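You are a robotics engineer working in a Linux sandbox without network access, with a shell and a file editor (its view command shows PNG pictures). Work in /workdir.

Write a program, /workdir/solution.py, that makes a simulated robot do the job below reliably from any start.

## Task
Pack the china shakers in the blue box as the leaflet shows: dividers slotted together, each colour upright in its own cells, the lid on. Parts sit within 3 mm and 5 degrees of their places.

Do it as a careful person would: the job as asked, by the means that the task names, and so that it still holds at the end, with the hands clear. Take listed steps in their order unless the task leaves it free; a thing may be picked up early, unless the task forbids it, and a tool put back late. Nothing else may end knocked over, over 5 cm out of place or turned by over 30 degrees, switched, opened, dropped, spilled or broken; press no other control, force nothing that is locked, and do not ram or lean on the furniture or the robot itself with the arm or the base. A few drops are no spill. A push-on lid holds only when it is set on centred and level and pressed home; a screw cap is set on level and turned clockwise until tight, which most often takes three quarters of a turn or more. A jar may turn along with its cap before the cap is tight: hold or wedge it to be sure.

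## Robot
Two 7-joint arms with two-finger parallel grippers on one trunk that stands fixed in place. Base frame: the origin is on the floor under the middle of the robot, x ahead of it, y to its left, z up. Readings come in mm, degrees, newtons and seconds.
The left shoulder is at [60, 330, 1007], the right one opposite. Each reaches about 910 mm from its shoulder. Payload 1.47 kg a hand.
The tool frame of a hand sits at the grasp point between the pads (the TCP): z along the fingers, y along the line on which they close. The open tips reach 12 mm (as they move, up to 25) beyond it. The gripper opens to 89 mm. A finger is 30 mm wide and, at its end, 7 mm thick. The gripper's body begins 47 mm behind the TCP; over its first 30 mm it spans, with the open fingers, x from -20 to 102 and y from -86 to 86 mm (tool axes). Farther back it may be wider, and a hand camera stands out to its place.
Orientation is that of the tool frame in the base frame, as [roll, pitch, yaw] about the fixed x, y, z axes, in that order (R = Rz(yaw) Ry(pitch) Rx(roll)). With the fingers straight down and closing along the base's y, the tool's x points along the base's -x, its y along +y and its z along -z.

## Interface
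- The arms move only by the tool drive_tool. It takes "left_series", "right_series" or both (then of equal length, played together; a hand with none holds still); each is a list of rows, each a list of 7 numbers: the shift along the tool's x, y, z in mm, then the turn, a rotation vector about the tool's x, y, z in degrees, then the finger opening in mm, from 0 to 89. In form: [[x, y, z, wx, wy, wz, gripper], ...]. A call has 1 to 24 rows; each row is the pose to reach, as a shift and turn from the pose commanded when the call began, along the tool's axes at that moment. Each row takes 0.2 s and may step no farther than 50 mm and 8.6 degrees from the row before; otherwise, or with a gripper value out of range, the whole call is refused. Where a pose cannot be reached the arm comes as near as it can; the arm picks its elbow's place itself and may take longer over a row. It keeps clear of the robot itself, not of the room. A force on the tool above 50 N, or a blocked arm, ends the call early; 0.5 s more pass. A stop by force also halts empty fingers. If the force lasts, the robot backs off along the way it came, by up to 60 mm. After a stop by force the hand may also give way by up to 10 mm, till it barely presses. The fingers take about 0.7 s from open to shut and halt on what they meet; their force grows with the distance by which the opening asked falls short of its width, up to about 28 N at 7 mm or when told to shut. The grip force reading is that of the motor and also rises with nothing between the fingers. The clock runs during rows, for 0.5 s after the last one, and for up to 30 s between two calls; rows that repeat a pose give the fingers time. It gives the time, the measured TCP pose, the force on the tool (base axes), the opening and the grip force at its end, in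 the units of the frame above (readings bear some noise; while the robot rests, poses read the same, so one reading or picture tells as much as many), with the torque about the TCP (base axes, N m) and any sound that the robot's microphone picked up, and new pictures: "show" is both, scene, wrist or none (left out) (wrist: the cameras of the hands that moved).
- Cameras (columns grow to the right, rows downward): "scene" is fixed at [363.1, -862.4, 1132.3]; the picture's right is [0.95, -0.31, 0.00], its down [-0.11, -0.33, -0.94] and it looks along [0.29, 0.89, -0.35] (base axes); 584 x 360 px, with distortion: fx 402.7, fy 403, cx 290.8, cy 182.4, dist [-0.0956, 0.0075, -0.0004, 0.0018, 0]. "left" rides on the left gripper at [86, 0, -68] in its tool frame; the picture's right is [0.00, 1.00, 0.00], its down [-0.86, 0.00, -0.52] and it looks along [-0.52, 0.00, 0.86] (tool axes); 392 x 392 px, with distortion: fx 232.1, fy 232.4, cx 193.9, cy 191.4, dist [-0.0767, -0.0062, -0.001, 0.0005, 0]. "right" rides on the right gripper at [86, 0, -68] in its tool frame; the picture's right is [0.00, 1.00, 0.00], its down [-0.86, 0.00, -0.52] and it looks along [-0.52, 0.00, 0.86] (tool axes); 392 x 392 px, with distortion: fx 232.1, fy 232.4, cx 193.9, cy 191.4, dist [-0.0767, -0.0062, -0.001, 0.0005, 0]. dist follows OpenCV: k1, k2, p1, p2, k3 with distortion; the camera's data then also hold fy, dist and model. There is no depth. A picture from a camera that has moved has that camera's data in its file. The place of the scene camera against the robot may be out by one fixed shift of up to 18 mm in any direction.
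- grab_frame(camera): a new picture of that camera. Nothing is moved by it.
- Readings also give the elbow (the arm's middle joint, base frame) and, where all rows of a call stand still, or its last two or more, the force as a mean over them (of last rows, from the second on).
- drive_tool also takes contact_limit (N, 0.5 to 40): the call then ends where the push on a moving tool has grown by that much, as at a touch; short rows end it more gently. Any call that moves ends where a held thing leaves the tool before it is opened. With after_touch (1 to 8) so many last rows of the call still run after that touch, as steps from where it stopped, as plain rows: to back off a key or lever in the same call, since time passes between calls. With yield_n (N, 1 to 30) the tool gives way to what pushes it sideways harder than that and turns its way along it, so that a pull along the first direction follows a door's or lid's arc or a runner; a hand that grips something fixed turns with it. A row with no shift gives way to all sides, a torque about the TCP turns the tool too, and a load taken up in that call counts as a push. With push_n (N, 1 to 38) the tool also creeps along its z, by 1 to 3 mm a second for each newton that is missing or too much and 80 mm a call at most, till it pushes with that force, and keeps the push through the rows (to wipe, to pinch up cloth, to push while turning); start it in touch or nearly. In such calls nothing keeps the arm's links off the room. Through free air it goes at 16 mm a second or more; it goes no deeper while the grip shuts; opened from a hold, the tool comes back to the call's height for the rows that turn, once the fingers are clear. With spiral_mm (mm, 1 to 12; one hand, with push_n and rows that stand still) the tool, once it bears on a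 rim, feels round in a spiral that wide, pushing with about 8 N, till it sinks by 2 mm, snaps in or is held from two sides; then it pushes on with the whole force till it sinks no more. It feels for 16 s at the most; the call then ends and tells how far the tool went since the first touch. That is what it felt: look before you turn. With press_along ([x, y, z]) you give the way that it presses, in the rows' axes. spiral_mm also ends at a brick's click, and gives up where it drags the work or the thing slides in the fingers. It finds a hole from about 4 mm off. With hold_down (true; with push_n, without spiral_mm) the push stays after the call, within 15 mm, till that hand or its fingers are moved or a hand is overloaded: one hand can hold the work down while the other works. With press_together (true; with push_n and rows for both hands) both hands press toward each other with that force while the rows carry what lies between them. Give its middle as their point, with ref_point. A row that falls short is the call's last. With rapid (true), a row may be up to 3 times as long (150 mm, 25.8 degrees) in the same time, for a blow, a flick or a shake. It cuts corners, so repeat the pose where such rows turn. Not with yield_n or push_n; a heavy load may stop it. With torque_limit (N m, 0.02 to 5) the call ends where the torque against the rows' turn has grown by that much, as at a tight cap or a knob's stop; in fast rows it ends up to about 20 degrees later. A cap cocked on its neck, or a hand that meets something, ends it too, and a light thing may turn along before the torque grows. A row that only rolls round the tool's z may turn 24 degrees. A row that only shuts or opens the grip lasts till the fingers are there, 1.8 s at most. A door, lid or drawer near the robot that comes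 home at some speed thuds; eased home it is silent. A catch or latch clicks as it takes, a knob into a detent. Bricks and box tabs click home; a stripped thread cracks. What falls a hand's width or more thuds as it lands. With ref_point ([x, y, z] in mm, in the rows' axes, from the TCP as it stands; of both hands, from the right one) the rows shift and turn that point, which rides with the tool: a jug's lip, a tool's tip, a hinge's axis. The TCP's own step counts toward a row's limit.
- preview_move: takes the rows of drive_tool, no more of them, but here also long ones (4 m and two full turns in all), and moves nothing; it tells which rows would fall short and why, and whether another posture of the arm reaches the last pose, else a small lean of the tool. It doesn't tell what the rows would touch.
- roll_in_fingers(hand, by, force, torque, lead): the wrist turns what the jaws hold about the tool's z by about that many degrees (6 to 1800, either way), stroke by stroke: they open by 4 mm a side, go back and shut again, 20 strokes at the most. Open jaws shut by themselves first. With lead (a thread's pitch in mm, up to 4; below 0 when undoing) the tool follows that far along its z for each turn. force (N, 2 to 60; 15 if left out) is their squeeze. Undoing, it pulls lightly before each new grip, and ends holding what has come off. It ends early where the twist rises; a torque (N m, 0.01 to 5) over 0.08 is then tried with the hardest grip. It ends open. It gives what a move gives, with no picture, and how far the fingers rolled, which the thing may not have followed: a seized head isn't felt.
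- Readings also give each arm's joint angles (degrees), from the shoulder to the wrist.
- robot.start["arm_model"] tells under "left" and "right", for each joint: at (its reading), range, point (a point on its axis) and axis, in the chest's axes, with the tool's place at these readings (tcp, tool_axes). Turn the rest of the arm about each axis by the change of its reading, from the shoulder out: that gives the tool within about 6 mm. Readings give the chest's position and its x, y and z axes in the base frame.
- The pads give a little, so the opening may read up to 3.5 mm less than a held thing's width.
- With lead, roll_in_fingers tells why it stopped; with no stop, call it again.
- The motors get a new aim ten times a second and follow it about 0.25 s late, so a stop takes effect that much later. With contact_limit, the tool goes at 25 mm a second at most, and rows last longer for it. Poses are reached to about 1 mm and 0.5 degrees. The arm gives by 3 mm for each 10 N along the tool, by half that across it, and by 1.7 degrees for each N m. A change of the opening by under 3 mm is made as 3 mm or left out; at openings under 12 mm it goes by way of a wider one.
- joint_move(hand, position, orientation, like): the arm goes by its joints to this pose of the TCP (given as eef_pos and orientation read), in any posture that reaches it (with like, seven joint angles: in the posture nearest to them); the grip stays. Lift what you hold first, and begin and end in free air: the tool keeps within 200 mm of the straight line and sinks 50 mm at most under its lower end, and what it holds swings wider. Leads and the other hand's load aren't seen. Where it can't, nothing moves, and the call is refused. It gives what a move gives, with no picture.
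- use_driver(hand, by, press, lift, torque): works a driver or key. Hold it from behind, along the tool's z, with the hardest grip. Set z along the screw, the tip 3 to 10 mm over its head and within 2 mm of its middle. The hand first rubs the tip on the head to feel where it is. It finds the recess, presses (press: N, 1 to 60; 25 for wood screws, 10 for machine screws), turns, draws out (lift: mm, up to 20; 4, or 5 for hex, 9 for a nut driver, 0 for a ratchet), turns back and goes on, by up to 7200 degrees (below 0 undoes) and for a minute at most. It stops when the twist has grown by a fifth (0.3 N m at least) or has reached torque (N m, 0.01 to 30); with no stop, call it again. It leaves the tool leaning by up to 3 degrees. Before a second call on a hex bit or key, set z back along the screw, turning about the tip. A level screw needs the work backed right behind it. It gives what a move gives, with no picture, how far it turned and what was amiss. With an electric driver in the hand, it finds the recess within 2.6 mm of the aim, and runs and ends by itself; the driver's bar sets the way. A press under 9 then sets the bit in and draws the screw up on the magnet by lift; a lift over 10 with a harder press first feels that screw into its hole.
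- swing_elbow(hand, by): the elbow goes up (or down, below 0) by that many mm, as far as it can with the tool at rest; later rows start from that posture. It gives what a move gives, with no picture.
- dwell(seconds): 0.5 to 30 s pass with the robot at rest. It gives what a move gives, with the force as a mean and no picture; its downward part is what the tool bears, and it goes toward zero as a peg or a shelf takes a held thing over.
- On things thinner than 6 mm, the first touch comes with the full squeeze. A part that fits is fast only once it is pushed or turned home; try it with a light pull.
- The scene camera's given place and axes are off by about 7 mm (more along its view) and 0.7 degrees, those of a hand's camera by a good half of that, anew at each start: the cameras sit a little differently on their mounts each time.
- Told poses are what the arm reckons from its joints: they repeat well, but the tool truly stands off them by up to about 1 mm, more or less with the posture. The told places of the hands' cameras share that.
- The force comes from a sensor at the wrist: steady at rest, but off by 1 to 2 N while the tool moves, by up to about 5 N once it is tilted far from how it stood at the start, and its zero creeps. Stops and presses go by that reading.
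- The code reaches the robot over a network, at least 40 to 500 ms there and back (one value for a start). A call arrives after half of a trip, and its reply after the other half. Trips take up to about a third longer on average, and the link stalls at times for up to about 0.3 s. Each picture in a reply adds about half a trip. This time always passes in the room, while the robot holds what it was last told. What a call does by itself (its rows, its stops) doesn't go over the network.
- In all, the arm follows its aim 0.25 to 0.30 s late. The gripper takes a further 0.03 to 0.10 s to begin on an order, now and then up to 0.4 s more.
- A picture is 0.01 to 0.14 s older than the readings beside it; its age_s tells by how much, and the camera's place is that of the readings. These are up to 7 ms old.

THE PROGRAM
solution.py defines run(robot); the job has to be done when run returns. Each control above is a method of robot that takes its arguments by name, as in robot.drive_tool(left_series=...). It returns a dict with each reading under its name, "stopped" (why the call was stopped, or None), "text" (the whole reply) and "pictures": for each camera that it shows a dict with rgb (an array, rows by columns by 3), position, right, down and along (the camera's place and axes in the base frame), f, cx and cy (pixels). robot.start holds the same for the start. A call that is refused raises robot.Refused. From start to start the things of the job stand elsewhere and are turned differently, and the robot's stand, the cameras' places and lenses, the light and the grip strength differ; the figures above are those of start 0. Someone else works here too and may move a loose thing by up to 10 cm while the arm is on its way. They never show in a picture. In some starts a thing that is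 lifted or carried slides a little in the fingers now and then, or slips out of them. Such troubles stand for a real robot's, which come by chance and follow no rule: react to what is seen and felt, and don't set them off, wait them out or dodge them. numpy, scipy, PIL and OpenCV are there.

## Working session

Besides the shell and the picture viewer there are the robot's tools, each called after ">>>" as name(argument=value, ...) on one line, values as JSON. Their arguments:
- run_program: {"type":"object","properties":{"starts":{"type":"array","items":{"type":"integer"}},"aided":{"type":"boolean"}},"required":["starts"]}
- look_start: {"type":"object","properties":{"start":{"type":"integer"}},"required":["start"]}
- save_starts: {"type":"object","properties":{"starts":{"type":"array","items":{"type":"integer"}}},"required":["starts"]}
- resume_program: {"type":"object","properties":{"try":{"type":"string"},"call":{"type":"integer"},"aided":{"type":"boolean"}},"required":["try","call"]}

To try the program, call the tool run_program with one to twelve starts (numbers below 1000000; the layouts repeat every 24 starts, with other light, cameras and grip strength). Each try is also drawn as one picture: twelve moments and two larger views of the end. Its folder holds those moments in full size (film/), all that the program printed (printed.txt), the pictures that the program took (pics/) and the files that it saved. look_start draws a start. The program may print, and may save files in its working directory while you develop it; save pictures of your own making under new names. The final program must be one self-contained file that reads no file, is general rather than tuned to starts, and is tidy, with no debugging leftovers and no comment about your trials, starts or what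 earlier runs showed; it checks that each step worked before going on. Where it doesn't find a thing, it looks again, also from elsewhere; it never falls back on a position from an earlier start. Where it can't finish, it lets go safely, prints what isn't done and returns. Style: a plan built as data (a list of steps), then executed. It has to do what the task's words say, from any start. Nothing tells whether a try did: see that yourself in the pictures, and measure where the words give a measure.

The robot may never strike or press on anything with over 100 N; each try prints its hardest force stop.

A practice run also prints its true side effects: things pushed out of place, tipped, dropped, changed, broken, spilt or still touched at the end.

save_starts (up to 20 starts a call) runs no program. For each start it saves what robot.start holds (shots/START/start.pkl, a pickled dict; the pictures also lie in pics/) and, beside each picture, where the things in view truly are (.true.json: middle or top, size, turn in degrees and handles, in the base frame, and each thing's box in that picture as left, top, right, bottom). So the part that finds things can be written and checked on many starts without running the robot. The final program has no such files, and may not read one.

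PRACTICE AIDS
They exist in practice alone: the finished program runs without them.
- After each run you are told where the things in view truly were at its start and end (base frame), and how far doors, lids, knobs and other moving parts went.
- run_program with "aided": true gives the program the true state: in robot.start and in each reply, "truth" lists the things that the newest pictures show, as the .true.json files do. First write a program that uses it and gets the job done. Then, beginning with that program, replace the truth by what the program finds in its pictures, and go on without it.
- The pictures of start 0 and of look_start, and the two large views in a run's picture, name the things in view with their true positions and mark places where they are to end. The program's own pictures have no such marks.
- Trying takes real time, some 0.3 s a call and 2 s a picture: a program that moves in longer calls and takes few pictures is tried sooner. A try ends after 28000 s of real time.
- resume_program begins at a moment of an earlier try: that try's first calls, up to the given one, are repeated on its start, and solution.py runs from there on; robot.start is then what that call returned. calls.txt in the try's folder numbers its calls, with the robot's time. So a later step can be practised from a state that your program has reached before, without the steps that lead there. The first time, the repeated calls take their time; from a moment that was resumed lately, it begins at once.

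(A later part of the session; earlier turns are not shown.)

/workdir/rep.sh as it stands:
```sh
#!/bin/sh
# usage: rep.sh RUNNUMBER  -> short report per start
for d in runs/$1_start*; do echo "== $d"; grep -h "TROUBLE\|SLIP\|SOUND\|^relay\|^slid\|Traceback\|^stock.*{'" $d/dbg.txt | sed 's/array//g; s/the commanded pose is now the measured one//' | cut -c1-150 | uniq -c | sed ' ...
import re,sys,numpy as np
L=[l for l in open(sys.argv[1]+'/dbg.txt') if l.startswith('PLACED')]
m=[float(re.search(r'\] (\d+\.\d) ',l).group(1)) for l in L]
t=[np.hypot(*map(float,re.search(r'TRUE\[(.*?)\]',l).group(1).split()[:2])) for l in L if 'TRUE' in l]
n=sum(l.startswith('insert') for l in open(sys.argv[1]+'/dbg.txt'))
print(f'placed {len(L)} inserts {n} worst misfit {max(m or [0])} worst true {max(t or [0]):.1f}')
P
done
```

```bash
cd /workdir; ./rep.sh 021 | cut -c1-130 | grep -v "^relay\|^slid"; grep -h "PLACED black" runs/021*/dbg.txt | cut -c1-100
```

```text
== runs/021_start28
TROUBLE the red is not where it should be
placed 19 inserts 19 worst misfit 1.0 worst true 1.8
== runs/021_start29
TROUBLE the right hand did not arrive (stopped in row 6 (right hand): the held thing left the tool; )
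placed 20 inserts 21 worst misfit 1.3 worst true 1.9
== runs/021_start30
TROUBLE the blue is not where it should be
TROUBLE the left hand did not arrive (stopped in row 7 (left hand): the held thing left the tool; )
TROUBLE the left hand did not arrive (stopped in row 6 (left hand): the held thing left the tool; )
placed 20 inserts 20 worst misfit 1.2 worst true 2.1
== runs/021_start31
TROUBLE the lid is not where it should be
placed 18 inserts 18 worst misfit 0.9 worst true 2.1
== runs/021_start32
placed 18 inserts 18 worst misfit 0.9 worst true 2.4
== runs/021_start34
placed 18 inserts 18 worst misfit 0.7 worst true 1.8
== runs/021_start61
SLIP None 30.1
placed 22 inserts 22 worst misfit 1.1 worst true 1.9
PLACED black [0.2 -1.6 0.2] [-0.1 -0.1 0.] 0.7  693.0
PLACED black [0.4 -2.3 0.1] [0. -0. -0.] 1.0  898.7
PLACED black [0.1 -0.8 0.1] [0. -0. -0.] 0.4  945.1
PLACED black [0.1 0.5 -0.1] [0. -0. -0.] 0.2  694.5
PLACED black [-0. -0.6 0.1] [-0.1 -0.1 0.] 0.2  1060.8
PLACED black [-1.6 2.5 0.1] [0.2 -0.1 -0.] 1.3  1123.3
PLACED black [-2.2 0.6 -0.1] [0.1 0.1 -0.] 1.0  1155.1
PLACED black [-0.5 2.2 -0.1] [-0.1 -0. -0.] 1.0  1085.2
PLACED black [0.4 1.2 0.1] [-0.1 0. -0.] 0.5  1122.1
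PLACED black [1. 2.5 0.1] [-0.1 0. 0.] 1.2  1167.5
PLACED black [-0.2 -2.3 -0.] [-0.1 0. 0.] 1.0  1318.9
PLACED black [0.9 -1. -0.] [-0.1 -0. 0.] 0.6  817.0
PLACED black [1.1 0.9 -0.1] [0. 0. -0.] 0.6  1015.8
PLACED black [0.4 0.9 0.1] [-0.1 0. -0.] 0.5  908.9
PLACED black [0.3 1.6 0.1] [-0.1 0. 0.] 0.7  946.9
PLACED black [0.6 1.1 0.1] [-0.1 0. 0.] 0.6  798.2
PLACED black [-0.7 1.3 0.] [0. 0. -0.] 0.6  1044.1
PLACED black [0.8 1.3 0.] [-0. 0. -0.] 0.7  646.0
PLACED black [1. -1.6 0.2] [0. -0. 0.] 0.8  923.1
PLACED black [-2. -0.2 0.1] [-0.1 -0. 0.] 0.9  987.0
PLACED black [-0.1 1.1 0.2] [-0.3 -0.1 0.] 0.6  1024.0
PLACED black [-2.4 1.1 0.1] [-0. 0. 0.] 1.1  1084.3
PLACED black [-1.3 1.6 0.1] [-0.1 -0. 0.] 0.9  1145.9
```

View /workdir/runs/021_start32/film.png

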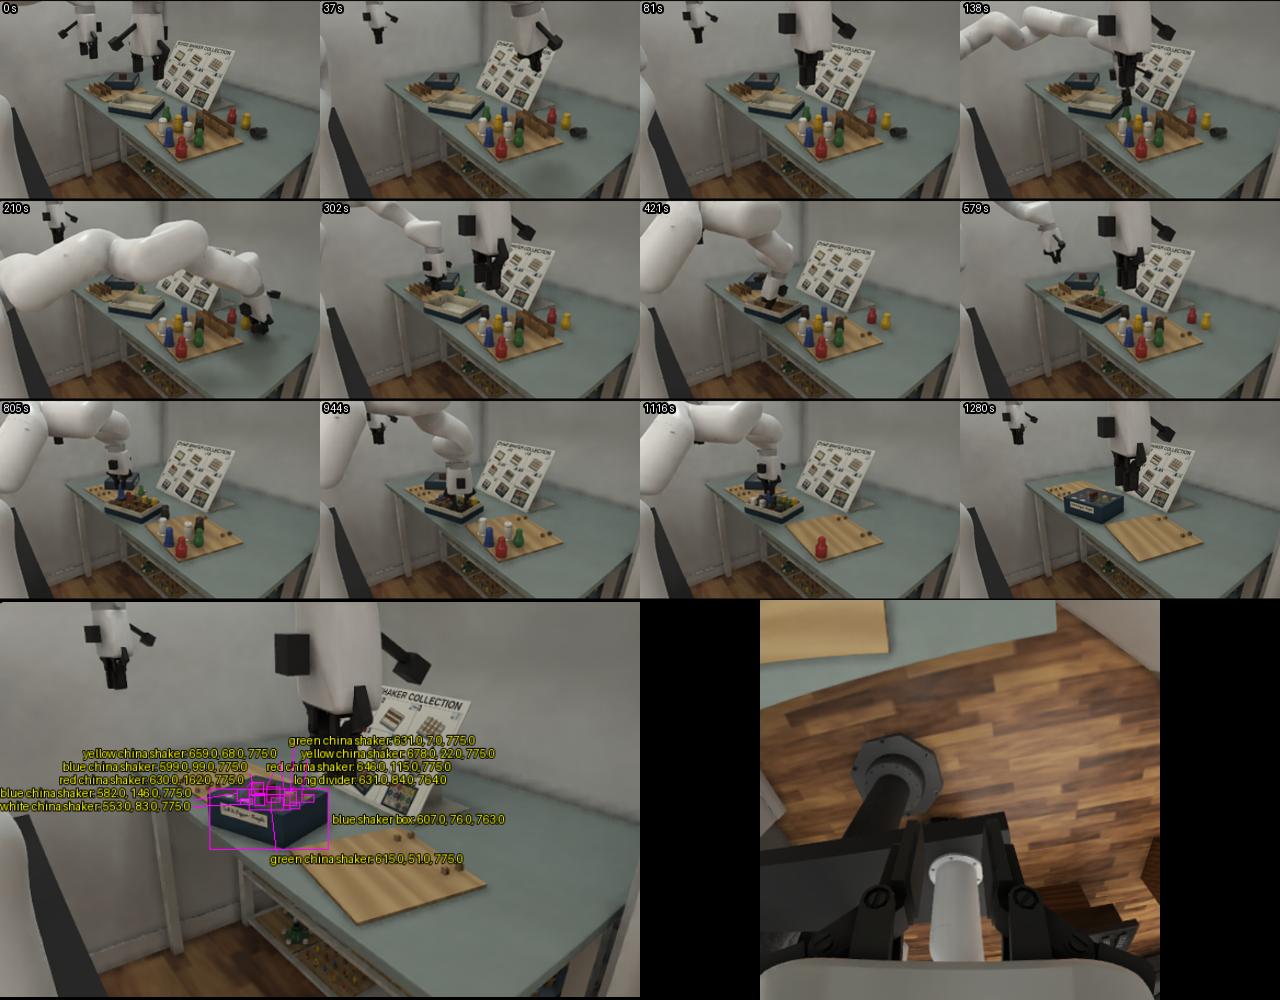

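```bash
cd /workdir; ls; wc -l dev/*.py; cat build.sh; cat dev/p1_geometry.py dev/p2_view.py dev/p3_hand.py
```

```text
__pycache__
build.sh
dbg.txt
dev
ed.py
lib.py
meas.py
old
pics
rep.sh
runs
shots
solution.py
start0
t.py
t2.py
t3.py
t_find.py
t_plan.py
t_scene.py
t_stock.py
t_wb.py
t_wb2.py
v
v.py
    35 dev/lidtest.py
   230 dev/p1_geometry.py
   147 dev/p2_view.py
   246 dev/p3_hand.py
    82 dev/p4_table.py
   200 dev/p5_fit.py
    78 dev/p6_shapes.py
   133 dev/p7_find.py
   313 dev/p8_bench.py
   288 dev/p9_moves.py
   415 dev/p9x_job.py
    56 dev/z_debug.py
  2223 total
cd /workdir && cat $(ls dev/p[0-9]*.py | LC_ALL=C sort) dev/z_debug.py > solution.py && python3 -m py_compile solution.py && wc -l solution.py
import functools
import itertools
from collections import namedtuple

import cv2
import numpy as np
from scipy import ndimage
from scipy.linalg import block_diag
from scipy.spatial import ConvexHull
from scipy.spatial.transform import Rotation

inv = np.linalg.inv
norm = np.linalg.norm
UP = np.array([0.0, 0.0, 1.0])


class Trouble(Exception):
    """A step did not go as planned."""


# --------------------------------------------------------------------------
# Poses: 4 x 4 matrices in mm, angles in degrees
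# --------------------------------------------------------------------------

def frame(axes=np.eye(3), origin=(0, 0, 0)):
    pose = np.eye(4)
    pose[:3, :3], pose[:3, 3] = axes, origin
    return pose


def shift(x=0.0, y=0.0, z=0.0):
    return frame(origin=(x, y, z))


def turn(x=0.0, y=0.0, z=0.0):
    return frame(Rotation.from_rotvec([x, y, z], degrees=True).as_matrix())


def apply(pose, points):
    return np.asarray(points, float) @ pose[:3, :3].T + pose[:3, 3]


def turn_of(pose):
    return Rotation.from_matrix(pose[:3, :3]).as_rotvec(degrees=True)


def unit(vectors):
    return vectors / np.maximum(norm(vectors, axis=-1, keepdims=True), 1e-9)


def wrap(angle):
    return (angle + 180) % 360 - 180


def bearing(vectors):
    return np.degrees(np.arctan2(vectors[..., 1], vectors[..., 0]))


def polar(angle, length=1.0):
    return length * np.array([np.cos(np.radians(angle)), np.sin(np.radians(angle))])


def angle_between(a, b):
    return np.degrees(np.arccos(np.clip(unit(a) @ unit(b), -1, 1)))


def tipping(axis):
    """The least turn that takes the vertical to this axis."""
    hinge = np.cross(UP, axis)
    return turn(*unit(hinge) * angle_between(UP, axis))


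def about(point, motion):
    return shift(*point) @ motion @ shift(*-point)


def raised(pose, height):
    return shift(z=height) @ pose


def apart(a, b):
    """Distance and angle between two poses."""
    return norm(a[:3, 3] - b[:3, 3]), norm(turn_of(inv(a) @ b))


def corners(low, high):
    return np.array(list(itertools.product(*zip(low, high))), float)


# --------------------------------------------------------------------------
# Shapes: each gives distances, what it hides, and the outline to look for
# --------------------------------------------------------------------------

Outline = namedtuple('Outline', 'points tangents inward tones')


class Blocks:
    """A shape made of blocks, some of which may be clear.  Each edge is (from, to, way into its face,
    normal of that face, normal of the next face if only seen as a silhouette, tone)."""

    def __init__(self, blocks, edges=(), spacing=5.0, clear=()):
        self.low, self.high = (np.array(side, float) for side in zip(*blocks, *clear))
        self.opaque = len(blocks)
        self.middle = (self.low.min(0) + self.high.max(0)) / 2
        self.radius = norm(self.high.max(0) - self.middle)
        rows, self.tones = [], []
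        for start, end, inward, facing, beyond, tone in edges:
            count = max(5, int(norm(end - start) / spacing))
            for part in (np.arange(count) + 0.5) / count:
                rows.append([start + part * (end - start), unit(end - start), inward, facing, beyond])
                self.tones.append(tone)
        self.edges, self.tones = np.array(rows, float).reshape(-1, 5, 3), np.array(self.tones)

    def distance(self, points):
        beyond = np.maximum(self.low - points[:, None], points[:, None] - self.high)
        return (norm(np.maximum(beyond, 0), axis=2) + np.minimum(beyond.max(2), 0)).min(1)

    def hides(self, points, eye):
        rays = points - eye
        rays = np.where(np.abs(rays) < 1e-6, 1e-6, rays)[:, None]
        a, b = (self.low + 0.2 - eye) / rays, (self.high - 0.2 - eye) / rays
        enter, leave = np.minimum(a, b).max(2), np.maximum(a, b).min(2)
        return ((enter < leave) & (enter < 1) & (leave > 0))[:, :self.opaque].any(1)

    def outline(self, eye):
        points, tangents, inward, facing, beyond = self.edges.transpose(1, 0, 2)
        sight = unit(eye - points)
        seen = ((sight * facing).sum(1) > 0.1) & ((sight * beyond).sum(1) <= 0)
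        seen[seen] = ~self.hides(points[seen] + 0.3 * facing[seen], eye)
        return Outline(points[seen], tangents[seen], inward[seen], self.tones[seen])

    @functools.lru_cache(None)
    def skin(self, spacing):
        return np.vstack([hull_points(corners(low, high), spacing) for low, high in zip(self.low, self.high)])


def face_edges(low, high, axis, side, tone, silhouette=True, hole=False):
    """The four edges of one face of a block, or of a hole in a face."""
    axes, ends = np.eye(3), np.array([low, high], float)
    edges = []
    for across, end in itertools.product([k for k in range(3) if k != axis], (0, 1)):
        start, stop = ends.copy()
        start[axis] = stop[axis] = ends[side, axis]
        start[across] = stop[across] = ends[end, across]
        outward = axes[across] * (2 * end - 1)
        edges.append((start, stop, outward if hole else -outward, axes[axis] * (2 * side - 1),
                      outward * silhouette, tone))
    return edges


def block_edges(low, high, tone):
    return [edge for axis in range(3) for side in (0, 1) for edge in face_edges(low, high, axis, side, tone)]


def hull_points(eight, spacing):
    """Points all over the faces of a six-sided body."""
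    body = eight.reshape(2, 2, 2, 3)
    counts = [2 + int(norm(np.diff(body, axis=k), axis=-1).max() / spacing) for k in range(3)]
    grid = np.stack(np.meshgrid(*[np.linspace(0, 1, n) for n in counts], indexing='ij'), -1).reshape(-1, 3)
    grid = grid[((grid == 0) | (grid == 1)).any(1)]
    a, b, c = np.stack([1 - grid, grid], -1).transpose(1, 0, 2)
    return np.einsum('ni,nj,nk,ijkd->nd', a, b, c, body)


class Turned:
    """A shape that is round about its z, given by (height, radius) from the foot up, with a gold band."""

    def __init__(self, tone, profile, band, creases):
        self.tone, self.band, self.creases = tone, band, creases
        self.z, self.r = np.array(profile, float).T
        self.height = self.z[-1]
        self.middle = UP * self.height / 2
        self.radius = np.hypot(self.r, self.z - self.height / 2).max()
        slopes = unit(np.stack([np.diff(self.z), -np.diff(self.r)], 1))
        self.normals = np.vstack([[0, -1], slopes, [0, 1]])

    def width_at(self, z):
        return np.interp(z, self.z, self.r)

    def distance(self, points):
        z = points[..., 2]
        side = np.hypot(points[..., 0], points[..., 1]) - self.width_at(z)
        end = np.maximum(-z, z - self.height)
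        return np.hypot(np.maximum(side, 0), np.maximum(end, 0)) + np.minimum(np.maximum(side, end), 0)

    def pierced(self, points, eye, beyond):
        rays = unit(points - eye)
        depths = (rays @ (self.middle - eye))[:, None] + np.linspace(-self.radius, self.radius, 41)
        inside = self.distance(eye + depths[..., None] * rays[:, None]) < -0.3
        return (inside & (beyond | (depths < norm(points - eye, axis=1)[:, None]))).any(1)

    def hides(self, points, eye):
        return self.pierced(points, eye, False)

    def outline(self, eye):
        far, towards = max(np.hypot(*eye[:2]), 1e-6), np.arctan2(eye[1], eye[0])
        rows = []
        ring = np.radians(np.arange(4, 360, 8)) + towards
        for k, (z, r) in enumerate(zip(self.z, self.r)):
            below, above = self.normals[k], self.normals[k + 1]
            sight = np.stack([far * np.cos(ring - towards) - r, np.full(len(ring), eye[2] - z)], 1)
            if below[0] * above[1] > below[1] * above[0]:
                rim = (sight @ below) * (sight @ above) < 0
                rows += [(a, r, z, 1, 0, 0, *unit(below + above)) for a in ring[rim]]
            if k + 1 < len(self.z):
                cosine = (r - above[1] * (eye[2] - z) / above[0]) / far
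                heights = np.arange(z + 1, self.z[k + 1] - 0.5, 2.0) if abs(cosine) < 1 else ()
                rows += [(towards + side * np.arccos(cosine), self.width_at(h), h, 0, -above[1], above[0], *above)
                         for h in heights for side in (-1, 1)]
        kinds = [self.tone] * len(rows)
        for kind, z in (('band', self.band), ('crease', self.height), *(('crease', z) for z in self.creases)):
            r = self.width_at(z) + 0.3 * (kind == 'band')
            sight = unit(np.stack([far * np.cos(ring - towards) - r, np.full(len(ring), eye[2] - z), far * np.sin(ring - towards)], 1))
            faces = self.normals[np.searchsorted(self.z, (z - 0.1, z + 0.1))]
            shown = (sight[:, :2] @ faces.T > 0.1).all(1)
            rows += [(a, r, z, 1, 0, 0, *unit(faces.sum(0))) for a in ring[shown]]
            kinds += [kind] * shown.sum()
        a, r, z, t_round, t_out, t_up, n_out, n_up = np.array(rows).reshape(-1, 8).T[..., None]
        out, kinds = np.hstack([np.cos(a), np.sin(a), 0 * a]), np.array(kinds)
        points = r * out + z * UP
        tangents = t_round * np.cross(UP, out) + t_out * out + t_up * UP
        inward = -(n_out * out + n_up * UP)
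        seen = ~self.pierced(points, eye, (kinds == self.tone)[:, None])
        return Outline(points[seen], tangents[seen], inward[seen], kinds[seen])

    @functools.lru_cache(None)
    def skin(self, spacing):
        heights = np.union1d(self.z, np.arange(0, self.height, spacing))
        ring = np.linspace(0, 2 * np.pi, int(120 / spacing), endpoint=False)
        return np.array([(r * np.cos(a), r * np.sin(a), z) for z, r in zip(heights, self.width_at(heights)) for a in ring])


# --------------------------------------------------------------------------
# Pictures
# --------------------------------------------------------------------------

TABLE = 740.0
GRID = np.dstack(np.broadcast_arrays(*np.mgrid[0:1100:10, -1000:1100:10], TABLE))
MOUNT = shift(86.5, 0, -67.8) @ turn(y=-31.13) @ turn(z=90)

# Ranges of brightness, green against red and blue against green, measured against the table top.
TONES = {
    'table': ((-0.5, 0.5), (-0.04, 0.04), (-0.06, 0.06)),
    'red': ((-1.6, 0.4), (-3.0, -0.62), (-0.52, 0.2)),
    'yellow': ((-1.0, 0.7), (-0.48, -0.1), (-3.0, -0.66)),
    'blue': ((-1.15, 0.4), (-0.3, 0.45), (0.26, 2.0)),
    'green': ((-1.5, 0.3), (-0.1, 2.0), (-2.0, -0.22)),
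    'white': ((-0.25, 2.0), (-0.2, -0.05), (-0.17, 0.14)),
    'black': ((-4.0, -0.42), (-0.42, 0.03), (-0.42, 0.18)),
    'cream': ((-0.5, 2.0), (-0.18, -0.06), (-0.2, -0.03)),
    'pale': ((-0.6, 2.0), (-0.22, -0.02), (-0.22, 0.1)),
    'navy': ((-4.0, -0.45), (0.06, 0.8), (0.04, 0.42)),
    'wood': ((-2.5, 0.5), (-0.55, -0.2), (-0.68, -0.17)),
    'card': ((-2.5, -0.4), (-0.58, -0.22), (-0.7, -0.17)),
    'tab': ((-2.0, -0.3), (-0.75, -0.3), (-0.22, 0.05)),
}


def camera_pose(picture):
    axes = np.array([picture['right'], picture['down'], picture['along']], float).T
    return frame(Rotation.from_matrix(axes).as_matrix(), picture['position'])


def sample(image, pixels):
    """The image's values at pixel places of any shape."""
    flat = pixels.reshape(-1, 2).astype(np.float32)
    padded = np.vstack([flat, np.zeros((256 - len(flat) % 256, 2), np.float32)]).reshape(-1, 256, 2)
    values = cv2.remap(image, padded, None, cv2.INTER_LINEAR, borderValue=0)
    return values.reshape(-1, *image.shape[2:])[:len(flat)].reshape(pixels.shape[:-1] + image.shape[2:])


def shades(rgb, blur):
    """Brightness, green against red, and blue against green, as logarithms."""
    red, green, blue = np.log(cv2.GaussianBlur(rgb, (0, 0), blur) + 4).transpose(2, 0, 1)
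    return np.dstack([(red + green + blue) / 3, green - red, blue - green])


def alike(colours, shade, width):
    """Which colours have this shade's hue, and roughly its brightness."""
    return (norm((colours - shade)[..., 1:] * (1, 0.6), axis=-1) < width) & (np.abs(colours - shade)[..., 0] < 15 * width)


def nearest_shade(colours, shade):
    """The shade near this one that many of the colours have."""
    for width in (0.04, 0.03, 0.025, 0.025):
        near = colours[alike(colours, shade, width)]
        shade = np.median(near, axis=0) if len(near) > 250 else shade
    return shade


class Lens:
    def __init__(self, picture):
        self.focal = np.array([picture['f'], picture.get('fy', picture['f'])])
        self.centre = np.array([picture['cx'], picture['cy']])
        self.distortion = picture.get('dist', np.zeros(5))
        self.size = picture['rgb'].shape[:2]

    def project(self, points):
        """Pixel places of points given in the camera's frame; far outside for those behind it."""
        flat = points[..., :2] / np.maximum(points[..., 2:], 1e-3)
        flat = flat / np.maximum(norm(flat, axis=-1, keepdims=True) / 1.65, 1)
        x, y = flat[..., 0], flat[..., 1]
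        k1, k2, p1, p2, k3 = self.distortion
        r2 = x * x + y * y
        scale = 1 + r2 * (k1 + r2 * (k2 + r2 * k3))
        bent = np.stack([x * scale + 2 * p1 * x * y + p2 * (r2 + 2 * x * x),
                         y * scale + 2 * p2 * x * y + p1 * (r2 + 2 * y * y)], -1)
        return np.where(points[..., 2:] > 5, bent * self.focal + self.centre, -1000.0)


def bare_spots(picture):
    """Spots of GRID at which the scene camera sees the bare table top: the greenest of the common greys."""
    pixels = Lens(picture).project(apply(inv(camera_pose(picture)), GRID))
    colours = sample(shades(picture['rgb'].astype(np.float32), 1.5), pixels)
    greys = colours[(colours[..., 0] > 3.8) & (np.abs(colours[..., 1:]) < 0.5).all(-1)]
    counts = np.array([alike(greys, grey, 0.025).sum() for grey in greys[::10]])
    common = greys[::10][counts >= min(800, counts.max())]
    return GRID[ndimage.binary_erosion(alike(colours, nearest_shade(greys, common[common[:, 1].argmax()]), 0.035))]


class Balance:
    """How the table top looks to one camera; all other colours are measured against that."""

    def __init__(self, spots):
        self.spots, self.votes = spots, []

    def table_shade(self, view):
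        picture = shades(view.rgb, 1.5)
        colours = sample(picture, view.project(self.spots[view.shows(self.spots)]))[::4]
        if len(colours) > 60 and view.eye[2] > TABLE + 200:
            pairs = alike(colours[:, None], colours, 0.025)
            self.votes.append(np.median(colours[pairs[pairs.sum(1).argmax()]], axis=0))
        agreed = np.median(self.votes or [(4.85, 0.06, -0.05)], axis=0)
        shade = nearest_shade(picture[::3, ::3][view.open[::3, ::3] > 0], agreed)
        return shade if alike(shade, agreed, 0.035) else agreed


class View:
    """One picture of a hand's camera."""

    def __init__(self, hand, picture):
        self.hand, self.gap = hand, hand.gap
        self.told = camera_pose(picture)
        self.rgb = picture['rgb'].astype(np.float32)
        self.open = hand.open_field()
        self.shades = (shades(self.rgb, 0.7) - hand.balance.table_shade(self)).astype(np.float32)
        self.tones = {}

    @property
    def pose(self):
        return shift(*self.hand.offset) @ self.told @ self.hand.fix

    @property
    def tool(self):
        return shift(*self.hand.offset) @ self.told @ inv(MOUNT)

    @property
    def eye(self):
        return self.pose[:3, 3]

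    def project(self, points):
        return self.hand.lens.project(apply(inv(self.pose), points))

    def shows(self, points):
        return sample(self.open, self.project(points)) > 0.99

    def tone(self, name, pixels):
        """How well the picture has this tone at the pixel places, from 0 to 1."""
        if name not in self.tones:
            low, high = np.array(TONES[name], np.float32).T
            soft = np.minimum((high - low) / 2, (0.2, 0.08, 0.08)).astype(np.float32)
            within = np.minimum(self.shades - low, high - self.shades) / soft + 0.5
            self.tones[name] = (255 * within.clip(0, 1).min(2)).astype(np.uint8)
        return sample(self.tones[name], pixels) / np.float32(255)

    def tone_at(self, name, points):
        return self.tone(name, self.project(points))


# --------------------------------------------------------------------------
# The hands
# --------------------------------------------------------------------------

FINGERS_DOWN = turn(x=180)
PINCH, WRIST_BEHIND, WRIST_OFFSET, ARM_SPAN = 18.0, 247.0, 76.0, 641.0
MAX_SPIN, MAX_LEAN, MAX_INWARD = 155.0, 61.0, 48.0


def tool_pose(position, yaw, lean=(0, 0)):
    """Fingers down, camera towards `yaw`, then tipped so that they point towards `lean` (x, y degrees)."""
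    return shift(*position) @ turn(lean[1], -lean[0]) @ turn(z=yaw) @ FINGERS_DOWN


def lean_of(pose):
    x, y, _ = turn_of(tipping(-pose[:3, 2]))
    return np.array([-y, x])


def yaw_of(poses):
    return np.degrees(np.arctan2(poses[..., 1, 0] + poses[..., 0, 1], poses[..., 0, 0] - poses[..., 1, 1]))


def drawn_up(pose, distance):
    """The tool's pose farther up, but not moved along the line on which the fingers shut."""
    across = pose[:3, 1]
    return shift(*distance * unit(UP - across * across[2])) @ pose


def tip_depth(gap):
    """How far the finger tips reach beyond the TCP."""
    return np.sqrt(55.0 ** 2 - (gap / 2 - 9) ** 2) - 30


def gripper_parts(gap):
    """The gripper as six-sided bodies in the tool frame: fingers and housing first, then the rest."""
    def body(low, high):
        return np.array([(level[0][i], level[1][j], level[2]) for i in (0, 1) for j in (0, 1) for level in (low, high)], float)
    g, tip = gap / 2, tip_depth(gap)
    finger = [corners((-15, g, tip - 10), (15, g + 7, tip)),
              corners((-15, g, tip - 46), (15, g + 14, tip - 10)),
              body(((-14, 14), (g + 1, g + 17), tip - 42), ((-14, 14), (min(g + 1, 30), g + 53 - g / 6), tip - 72)),
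              corners((-10, 45, tip - 90), (10, g + 53 - g / 6, tip - 72))]
    housing = body(((-21, 31), (-54, 54), -47), ((-38, 38), (-52, 52), -155))
    return finger + [part * (1, -1, 1) for part in finger] + [housing], [
        corners((72, -16, -103), (112, 16, -66)), corners((-57, -20, -123), (-30, 20, -83)),
        body(((70, 90), (-6, 6), -90), ((30, 50), (-6, 6), -130)), corners((-40, -50, -290), (40, 50, -155))]


@functools.lru_cache(None)
def gripper_skin(gap):
    near, rest = gripper_parts(gap)
    return np.vstack([hull_points(part, 6 if part[:, 2].max() > -30 else 16) for part in near + rest])


class Hand:
    """One arm with its gripper and camera."""

    def __init__(self, robot, side, balance):
        self.robot, self.side, self.balance = robot, side, balance
        start = robot.start
        chest = frame(np.array(start['chest axes']).T, start['chest position'])
        self.shoulder = apply(chest, start['arm_model'][side]['point'][0])
        self.sense = np.sign(start['arm_model'][side]['axis'][0][2])
        self.bias, self.offset, self.fix = np.zeros(3), np.zeros(3), np.eye(4)
        self.read(start)
        self.order = min(self.gap, 89.0)
        self.lens = Lens(start['pictures'][side])
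        self.load = self.grip = self.first_grip = self.origin = None

    def read(self, reply):
        side = self.side
        axes = Rotation.from_euler('xyz', reply[side + '_orientation'], degrees=True).as_matrix()
        self.told = frame(axes, reply[side + '_eef_pos'] + self.bias)
        self.gap = reply[side + '_finger_gap']
        self.force = np.array(reply[side + '_ft_force'])
        self.joints = reply[side + '_joint angles']
        self.elbow = np.array(reply[side + '_elbow'])
        self.reply = reply

    @property
    def pose(self):
        return shift(*self.offset) @ self.told

    # The camera

    def open_field(self):
        """Where the gripper does not block the camera's picture."""
        field = np.ones(self.lens.size, np.uint8)

        def paint(body, value):
            pixels = self.lens.project(apply(inv(MOUNT @ self.fix), hull_points(body, 8)))
            cv2.fillConvexPoly(field, cv2.convexHull(pixels[pixels[:, 0] > -999].round().astype(np.int32)), value)

        for part in gripper_parts(np.clip(self.gap, 0, 89))[0]:
            paint(part, 0)
        field = cv2.erode(field, np.ones((9, 9), np.uint8), borderValue=0)
        if self.gap > 2:
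            paint(corners((-88, -3.2, 12), (-28, 3.2, 12.1)), 1)
        return field.astype(np.float32)

    def nudge(self, change):
        """Correct the camera's place on its mount, and the arm's place in the room."""
        self.fix = self.fix @ shift(*change[:3]) @ turn(*change[3:6])
        self.offset = self.offset + change[6:]

    def look(self):
        """Take a picture; from then on the tool's place is reckoned as the camera's is."""
        view = View(self, self.robot.grab_frame(camera=self.side)['pictures'][self.side])
        told = view.told @ inv(MOUNT)
        self.bias, self.told = self.bias + told[:3, 3] - self.told[:3, 3], told
        if self.load:
            self.load.pose = self.pose @ self.grip
        return view

    # Reach

    def over(self, heading, distance, height, spin=0.0, lean=0.0):
        """A pose given from the shoulder, the fingers leaning away from it."""
        position = np.r_[self.shoulder[:2] + polar(heading, distance), TABLE + height]
        return tool_pose(position, heading + spin, polar(heading, lean))

    @property
    def rest(self):
        return self.over(12 * np.sign(self.shoulder[1]), 350, 310)

    def heading(self, poses):
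        return bearing(poses[..., :3, 3] - self.shoulder)

    def wrist(self, poses):
        """Where the wrist's centre is with the arm as little stretched as it can be."""
        axis = poses[..., :3, 2]
        back = poses[..., :3, 3] - WRIST_BEHIND * axis
        home = self.shoulder - back
        return back + WRIST_OFFSET * unit(home - axis * (home * axis).sum(-1, keepdims=True))

    def slack(self, poses):
        """Millimetres of reach to spare."""
        return ARM_SPAN - norm(self.wrist(poses) - self.shoulder, axis=-1)

    def spin(self, poses):
        """The tool's yaw against the arm's own direction: about what the last joint has to turn."""
        return wrap(yaw_of(poses) - self.heading(poses))

    def strain(self, poses):
        """How awkward the poses are for the arm; endless where it cannot take them."""
        slack, spin = self.slack(poses), np.abs(self.spin(poses))
        lean = np.degrees(np.arccos(np.clip(-poses[..., 2, 2], -1, 1)))
        cost = (lean / 15) ** 2 + (spin / 110) ** 4 + np.maximum(12 - slack, 0) / 4
        own_side = -np.sign(self.shoulder[1]) * self.heading(poses) < MAX_INWARD
        return np.where(own_side & (slack > -5) & (slack < ARM_SPAN - 230) & (spin < MAX_SPIN) & (lean < MAX_LEAN), cost, np.inf)

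    def leant(self, pose, angle, pivot=PINCH):
        """The pose with the fingers turned away from the shoulder, about a point so far along them."""
        return about(apply(pose, pivot * UP), turn(*polar(self.heading(pose) - 90, angle))) @ pose

    def eased(self, pose, pivot=PINCH):
        """The pose, leant as far as it takes to reach it."""
        poses = (self.leant(pose, angle, pivot) for angle in np.arange(0, 50, 0.5))
        return next((leant for leant in poses if self.slack(leant) > -4), pose)

    def aimed(self, point, spin, distance):
        """A pose from which the camera sees the point."""
        heading = bearing(point - self.shoulder)
        sight = apply(MOUNT, distance * unit(np.array([0, -0.2, 1])))
        leans = sorted(range(-32, 41, 4), key=lambda lean: abs(lean - 12))
        for lean, back in [(lean, 0) for lean in leans] + [(40, back) for back in range(20, 400, 20)]:
            pose = tool_pose((0, 0, 0), heading + spin, polar(heading, lean))
            pose = shift(*-polar(heading, back)) @ shift(*point - apply(pose, sight)) @ pose
            if 10 < self.slack(pose) < ARM_SPAN - 250:
                break
        return pose

    def skin(self, pose, gap):
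        """Points all over the gripper and the wrist."""
        ball = unit(hull_points(corners((-1, -1, -1), (1, 1, 1)), 1))
        return np.vstack([apply(pose, gripper_skin(round(gap))), self.wrist(pose) + 60 * ball])

    # Moving

    def way(self, start, goal, step=48.0):
        """Poses along a straight line, turning the way that the last joint allows."""
        ends = [np.r_[pose[:3, 3], lean_of(pose), self.spin(pose) + self.heading(pose)] for pose in (start, goal)]
        change = ends[1] - ends[0]
        if abs(wrap(change[5])) < 20:
            change[5] = wrap(change[5])
        count = int(np.ceil(max(norm(change[:3]) / step, norm(change[3:]) / min(6.8, step / 2), 1)))
        states = ends[0] + np.outer(np.arange(1, count + 1) / count, change)
        return [tool_pose(state[:3], state[5], state[3:5]) for state in states]

    def route(self, goals, step=48.0):
        """Poses by way of the goals, with a halt at each so that no corner is cut."""
        return [pose for a, b in zip([self.pose, *goals], goals) for pose in self.way(a, b, step) + [b]]

    def rows(self, start, poses):
        steps = [inv(start) @ pose for pose in poses]
        return [[float(value) for value in (*step[:3, 3], *turn_of(step), self.order)] for step in steps]

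    def drive(self, poses, **options):
        """Play the poses; tells why the arm was stopped, if it was."""
        start = self.pose
        while poses:
            count = min(len(poses), 24)
            while count > 1 and max(apart(start, pose)[1] for pose in poses[:count]) > 165:
                count -= 1
            self.read(self.robot.drive_tool(**{self.side + '_series': self.rows(start, poses[:count])}, **options))
            if self.reply['stopped']:
                return self.reply['stopped']
            start, poses = poses[count - 1], poses[count:]
            if poses and (apart(start, self.pose)[0] > 10 or apart(start, self.pose)[1] > 5):
                return 'fell short'
        return None

    def move(self, *goals, step=48.0, **options):
        """Go by way of the goals, and check the arrival."""
        stopped = self.drive(self.route(goals, step), **options)
        if not stopped and apart(self.pose, goals[-1])[0] > 3:
            stopped = self.drive(self.route(goals[-1:], step), **options)
        distance, angle = apart(self.pose, goals[-1])
        if stopped or distance > 6 or angle > 3:
            raise Trouble(f'the {self.side} hand did not arrive ({stopped or f"{distance:.0f} mm, {angle:.0f} degrees off"})')

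    def open_to(self, gap):
        self.order = float(gap)
        self.drive([self.pose])

    def raise_elbow(self):
        """Swing the elbow back up if it has wandered to the side."""
        aside = (self.elbow - self.shoulder)[:2] @ polar(self.heading(self.pose) + 90)
        if abs(aside) > 70:
            before = self.pose, np.round(self.joints), self.elbow
            self.read(self.robot.swing_elbow(hand=self.side, by=100))
            LOG('elbow', round(aside), round((self.elbow - self.shoulder)[:2] @ polar(self.heading(self.pose) + 90)), before[1], np.round(self.joints), self.elbow - before[2], np.array(apart(before[0], self.pose)))

    def repose(self, goal):
        """Go to a pose by the joints, into the plain elbow-up posture."""
        like = [self.sense * self.heading(goal), 10, 0, 95, 0, 75, -self.sense * self.spin(goal)]
        angles = Rotation.from_matrix(goal[:3, :3]).as_euler('xyz', degrees=True)
        try:
            self.read(self.robot.joint_move(hand=self.side, position=goal[:3, 3].tolist(), orientation=angles.tolist(),
                                            like=[float(angle) for angle in like]))
        except self.robot.Refused:
            LOG('repose refused')
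            self.move(goal)
```

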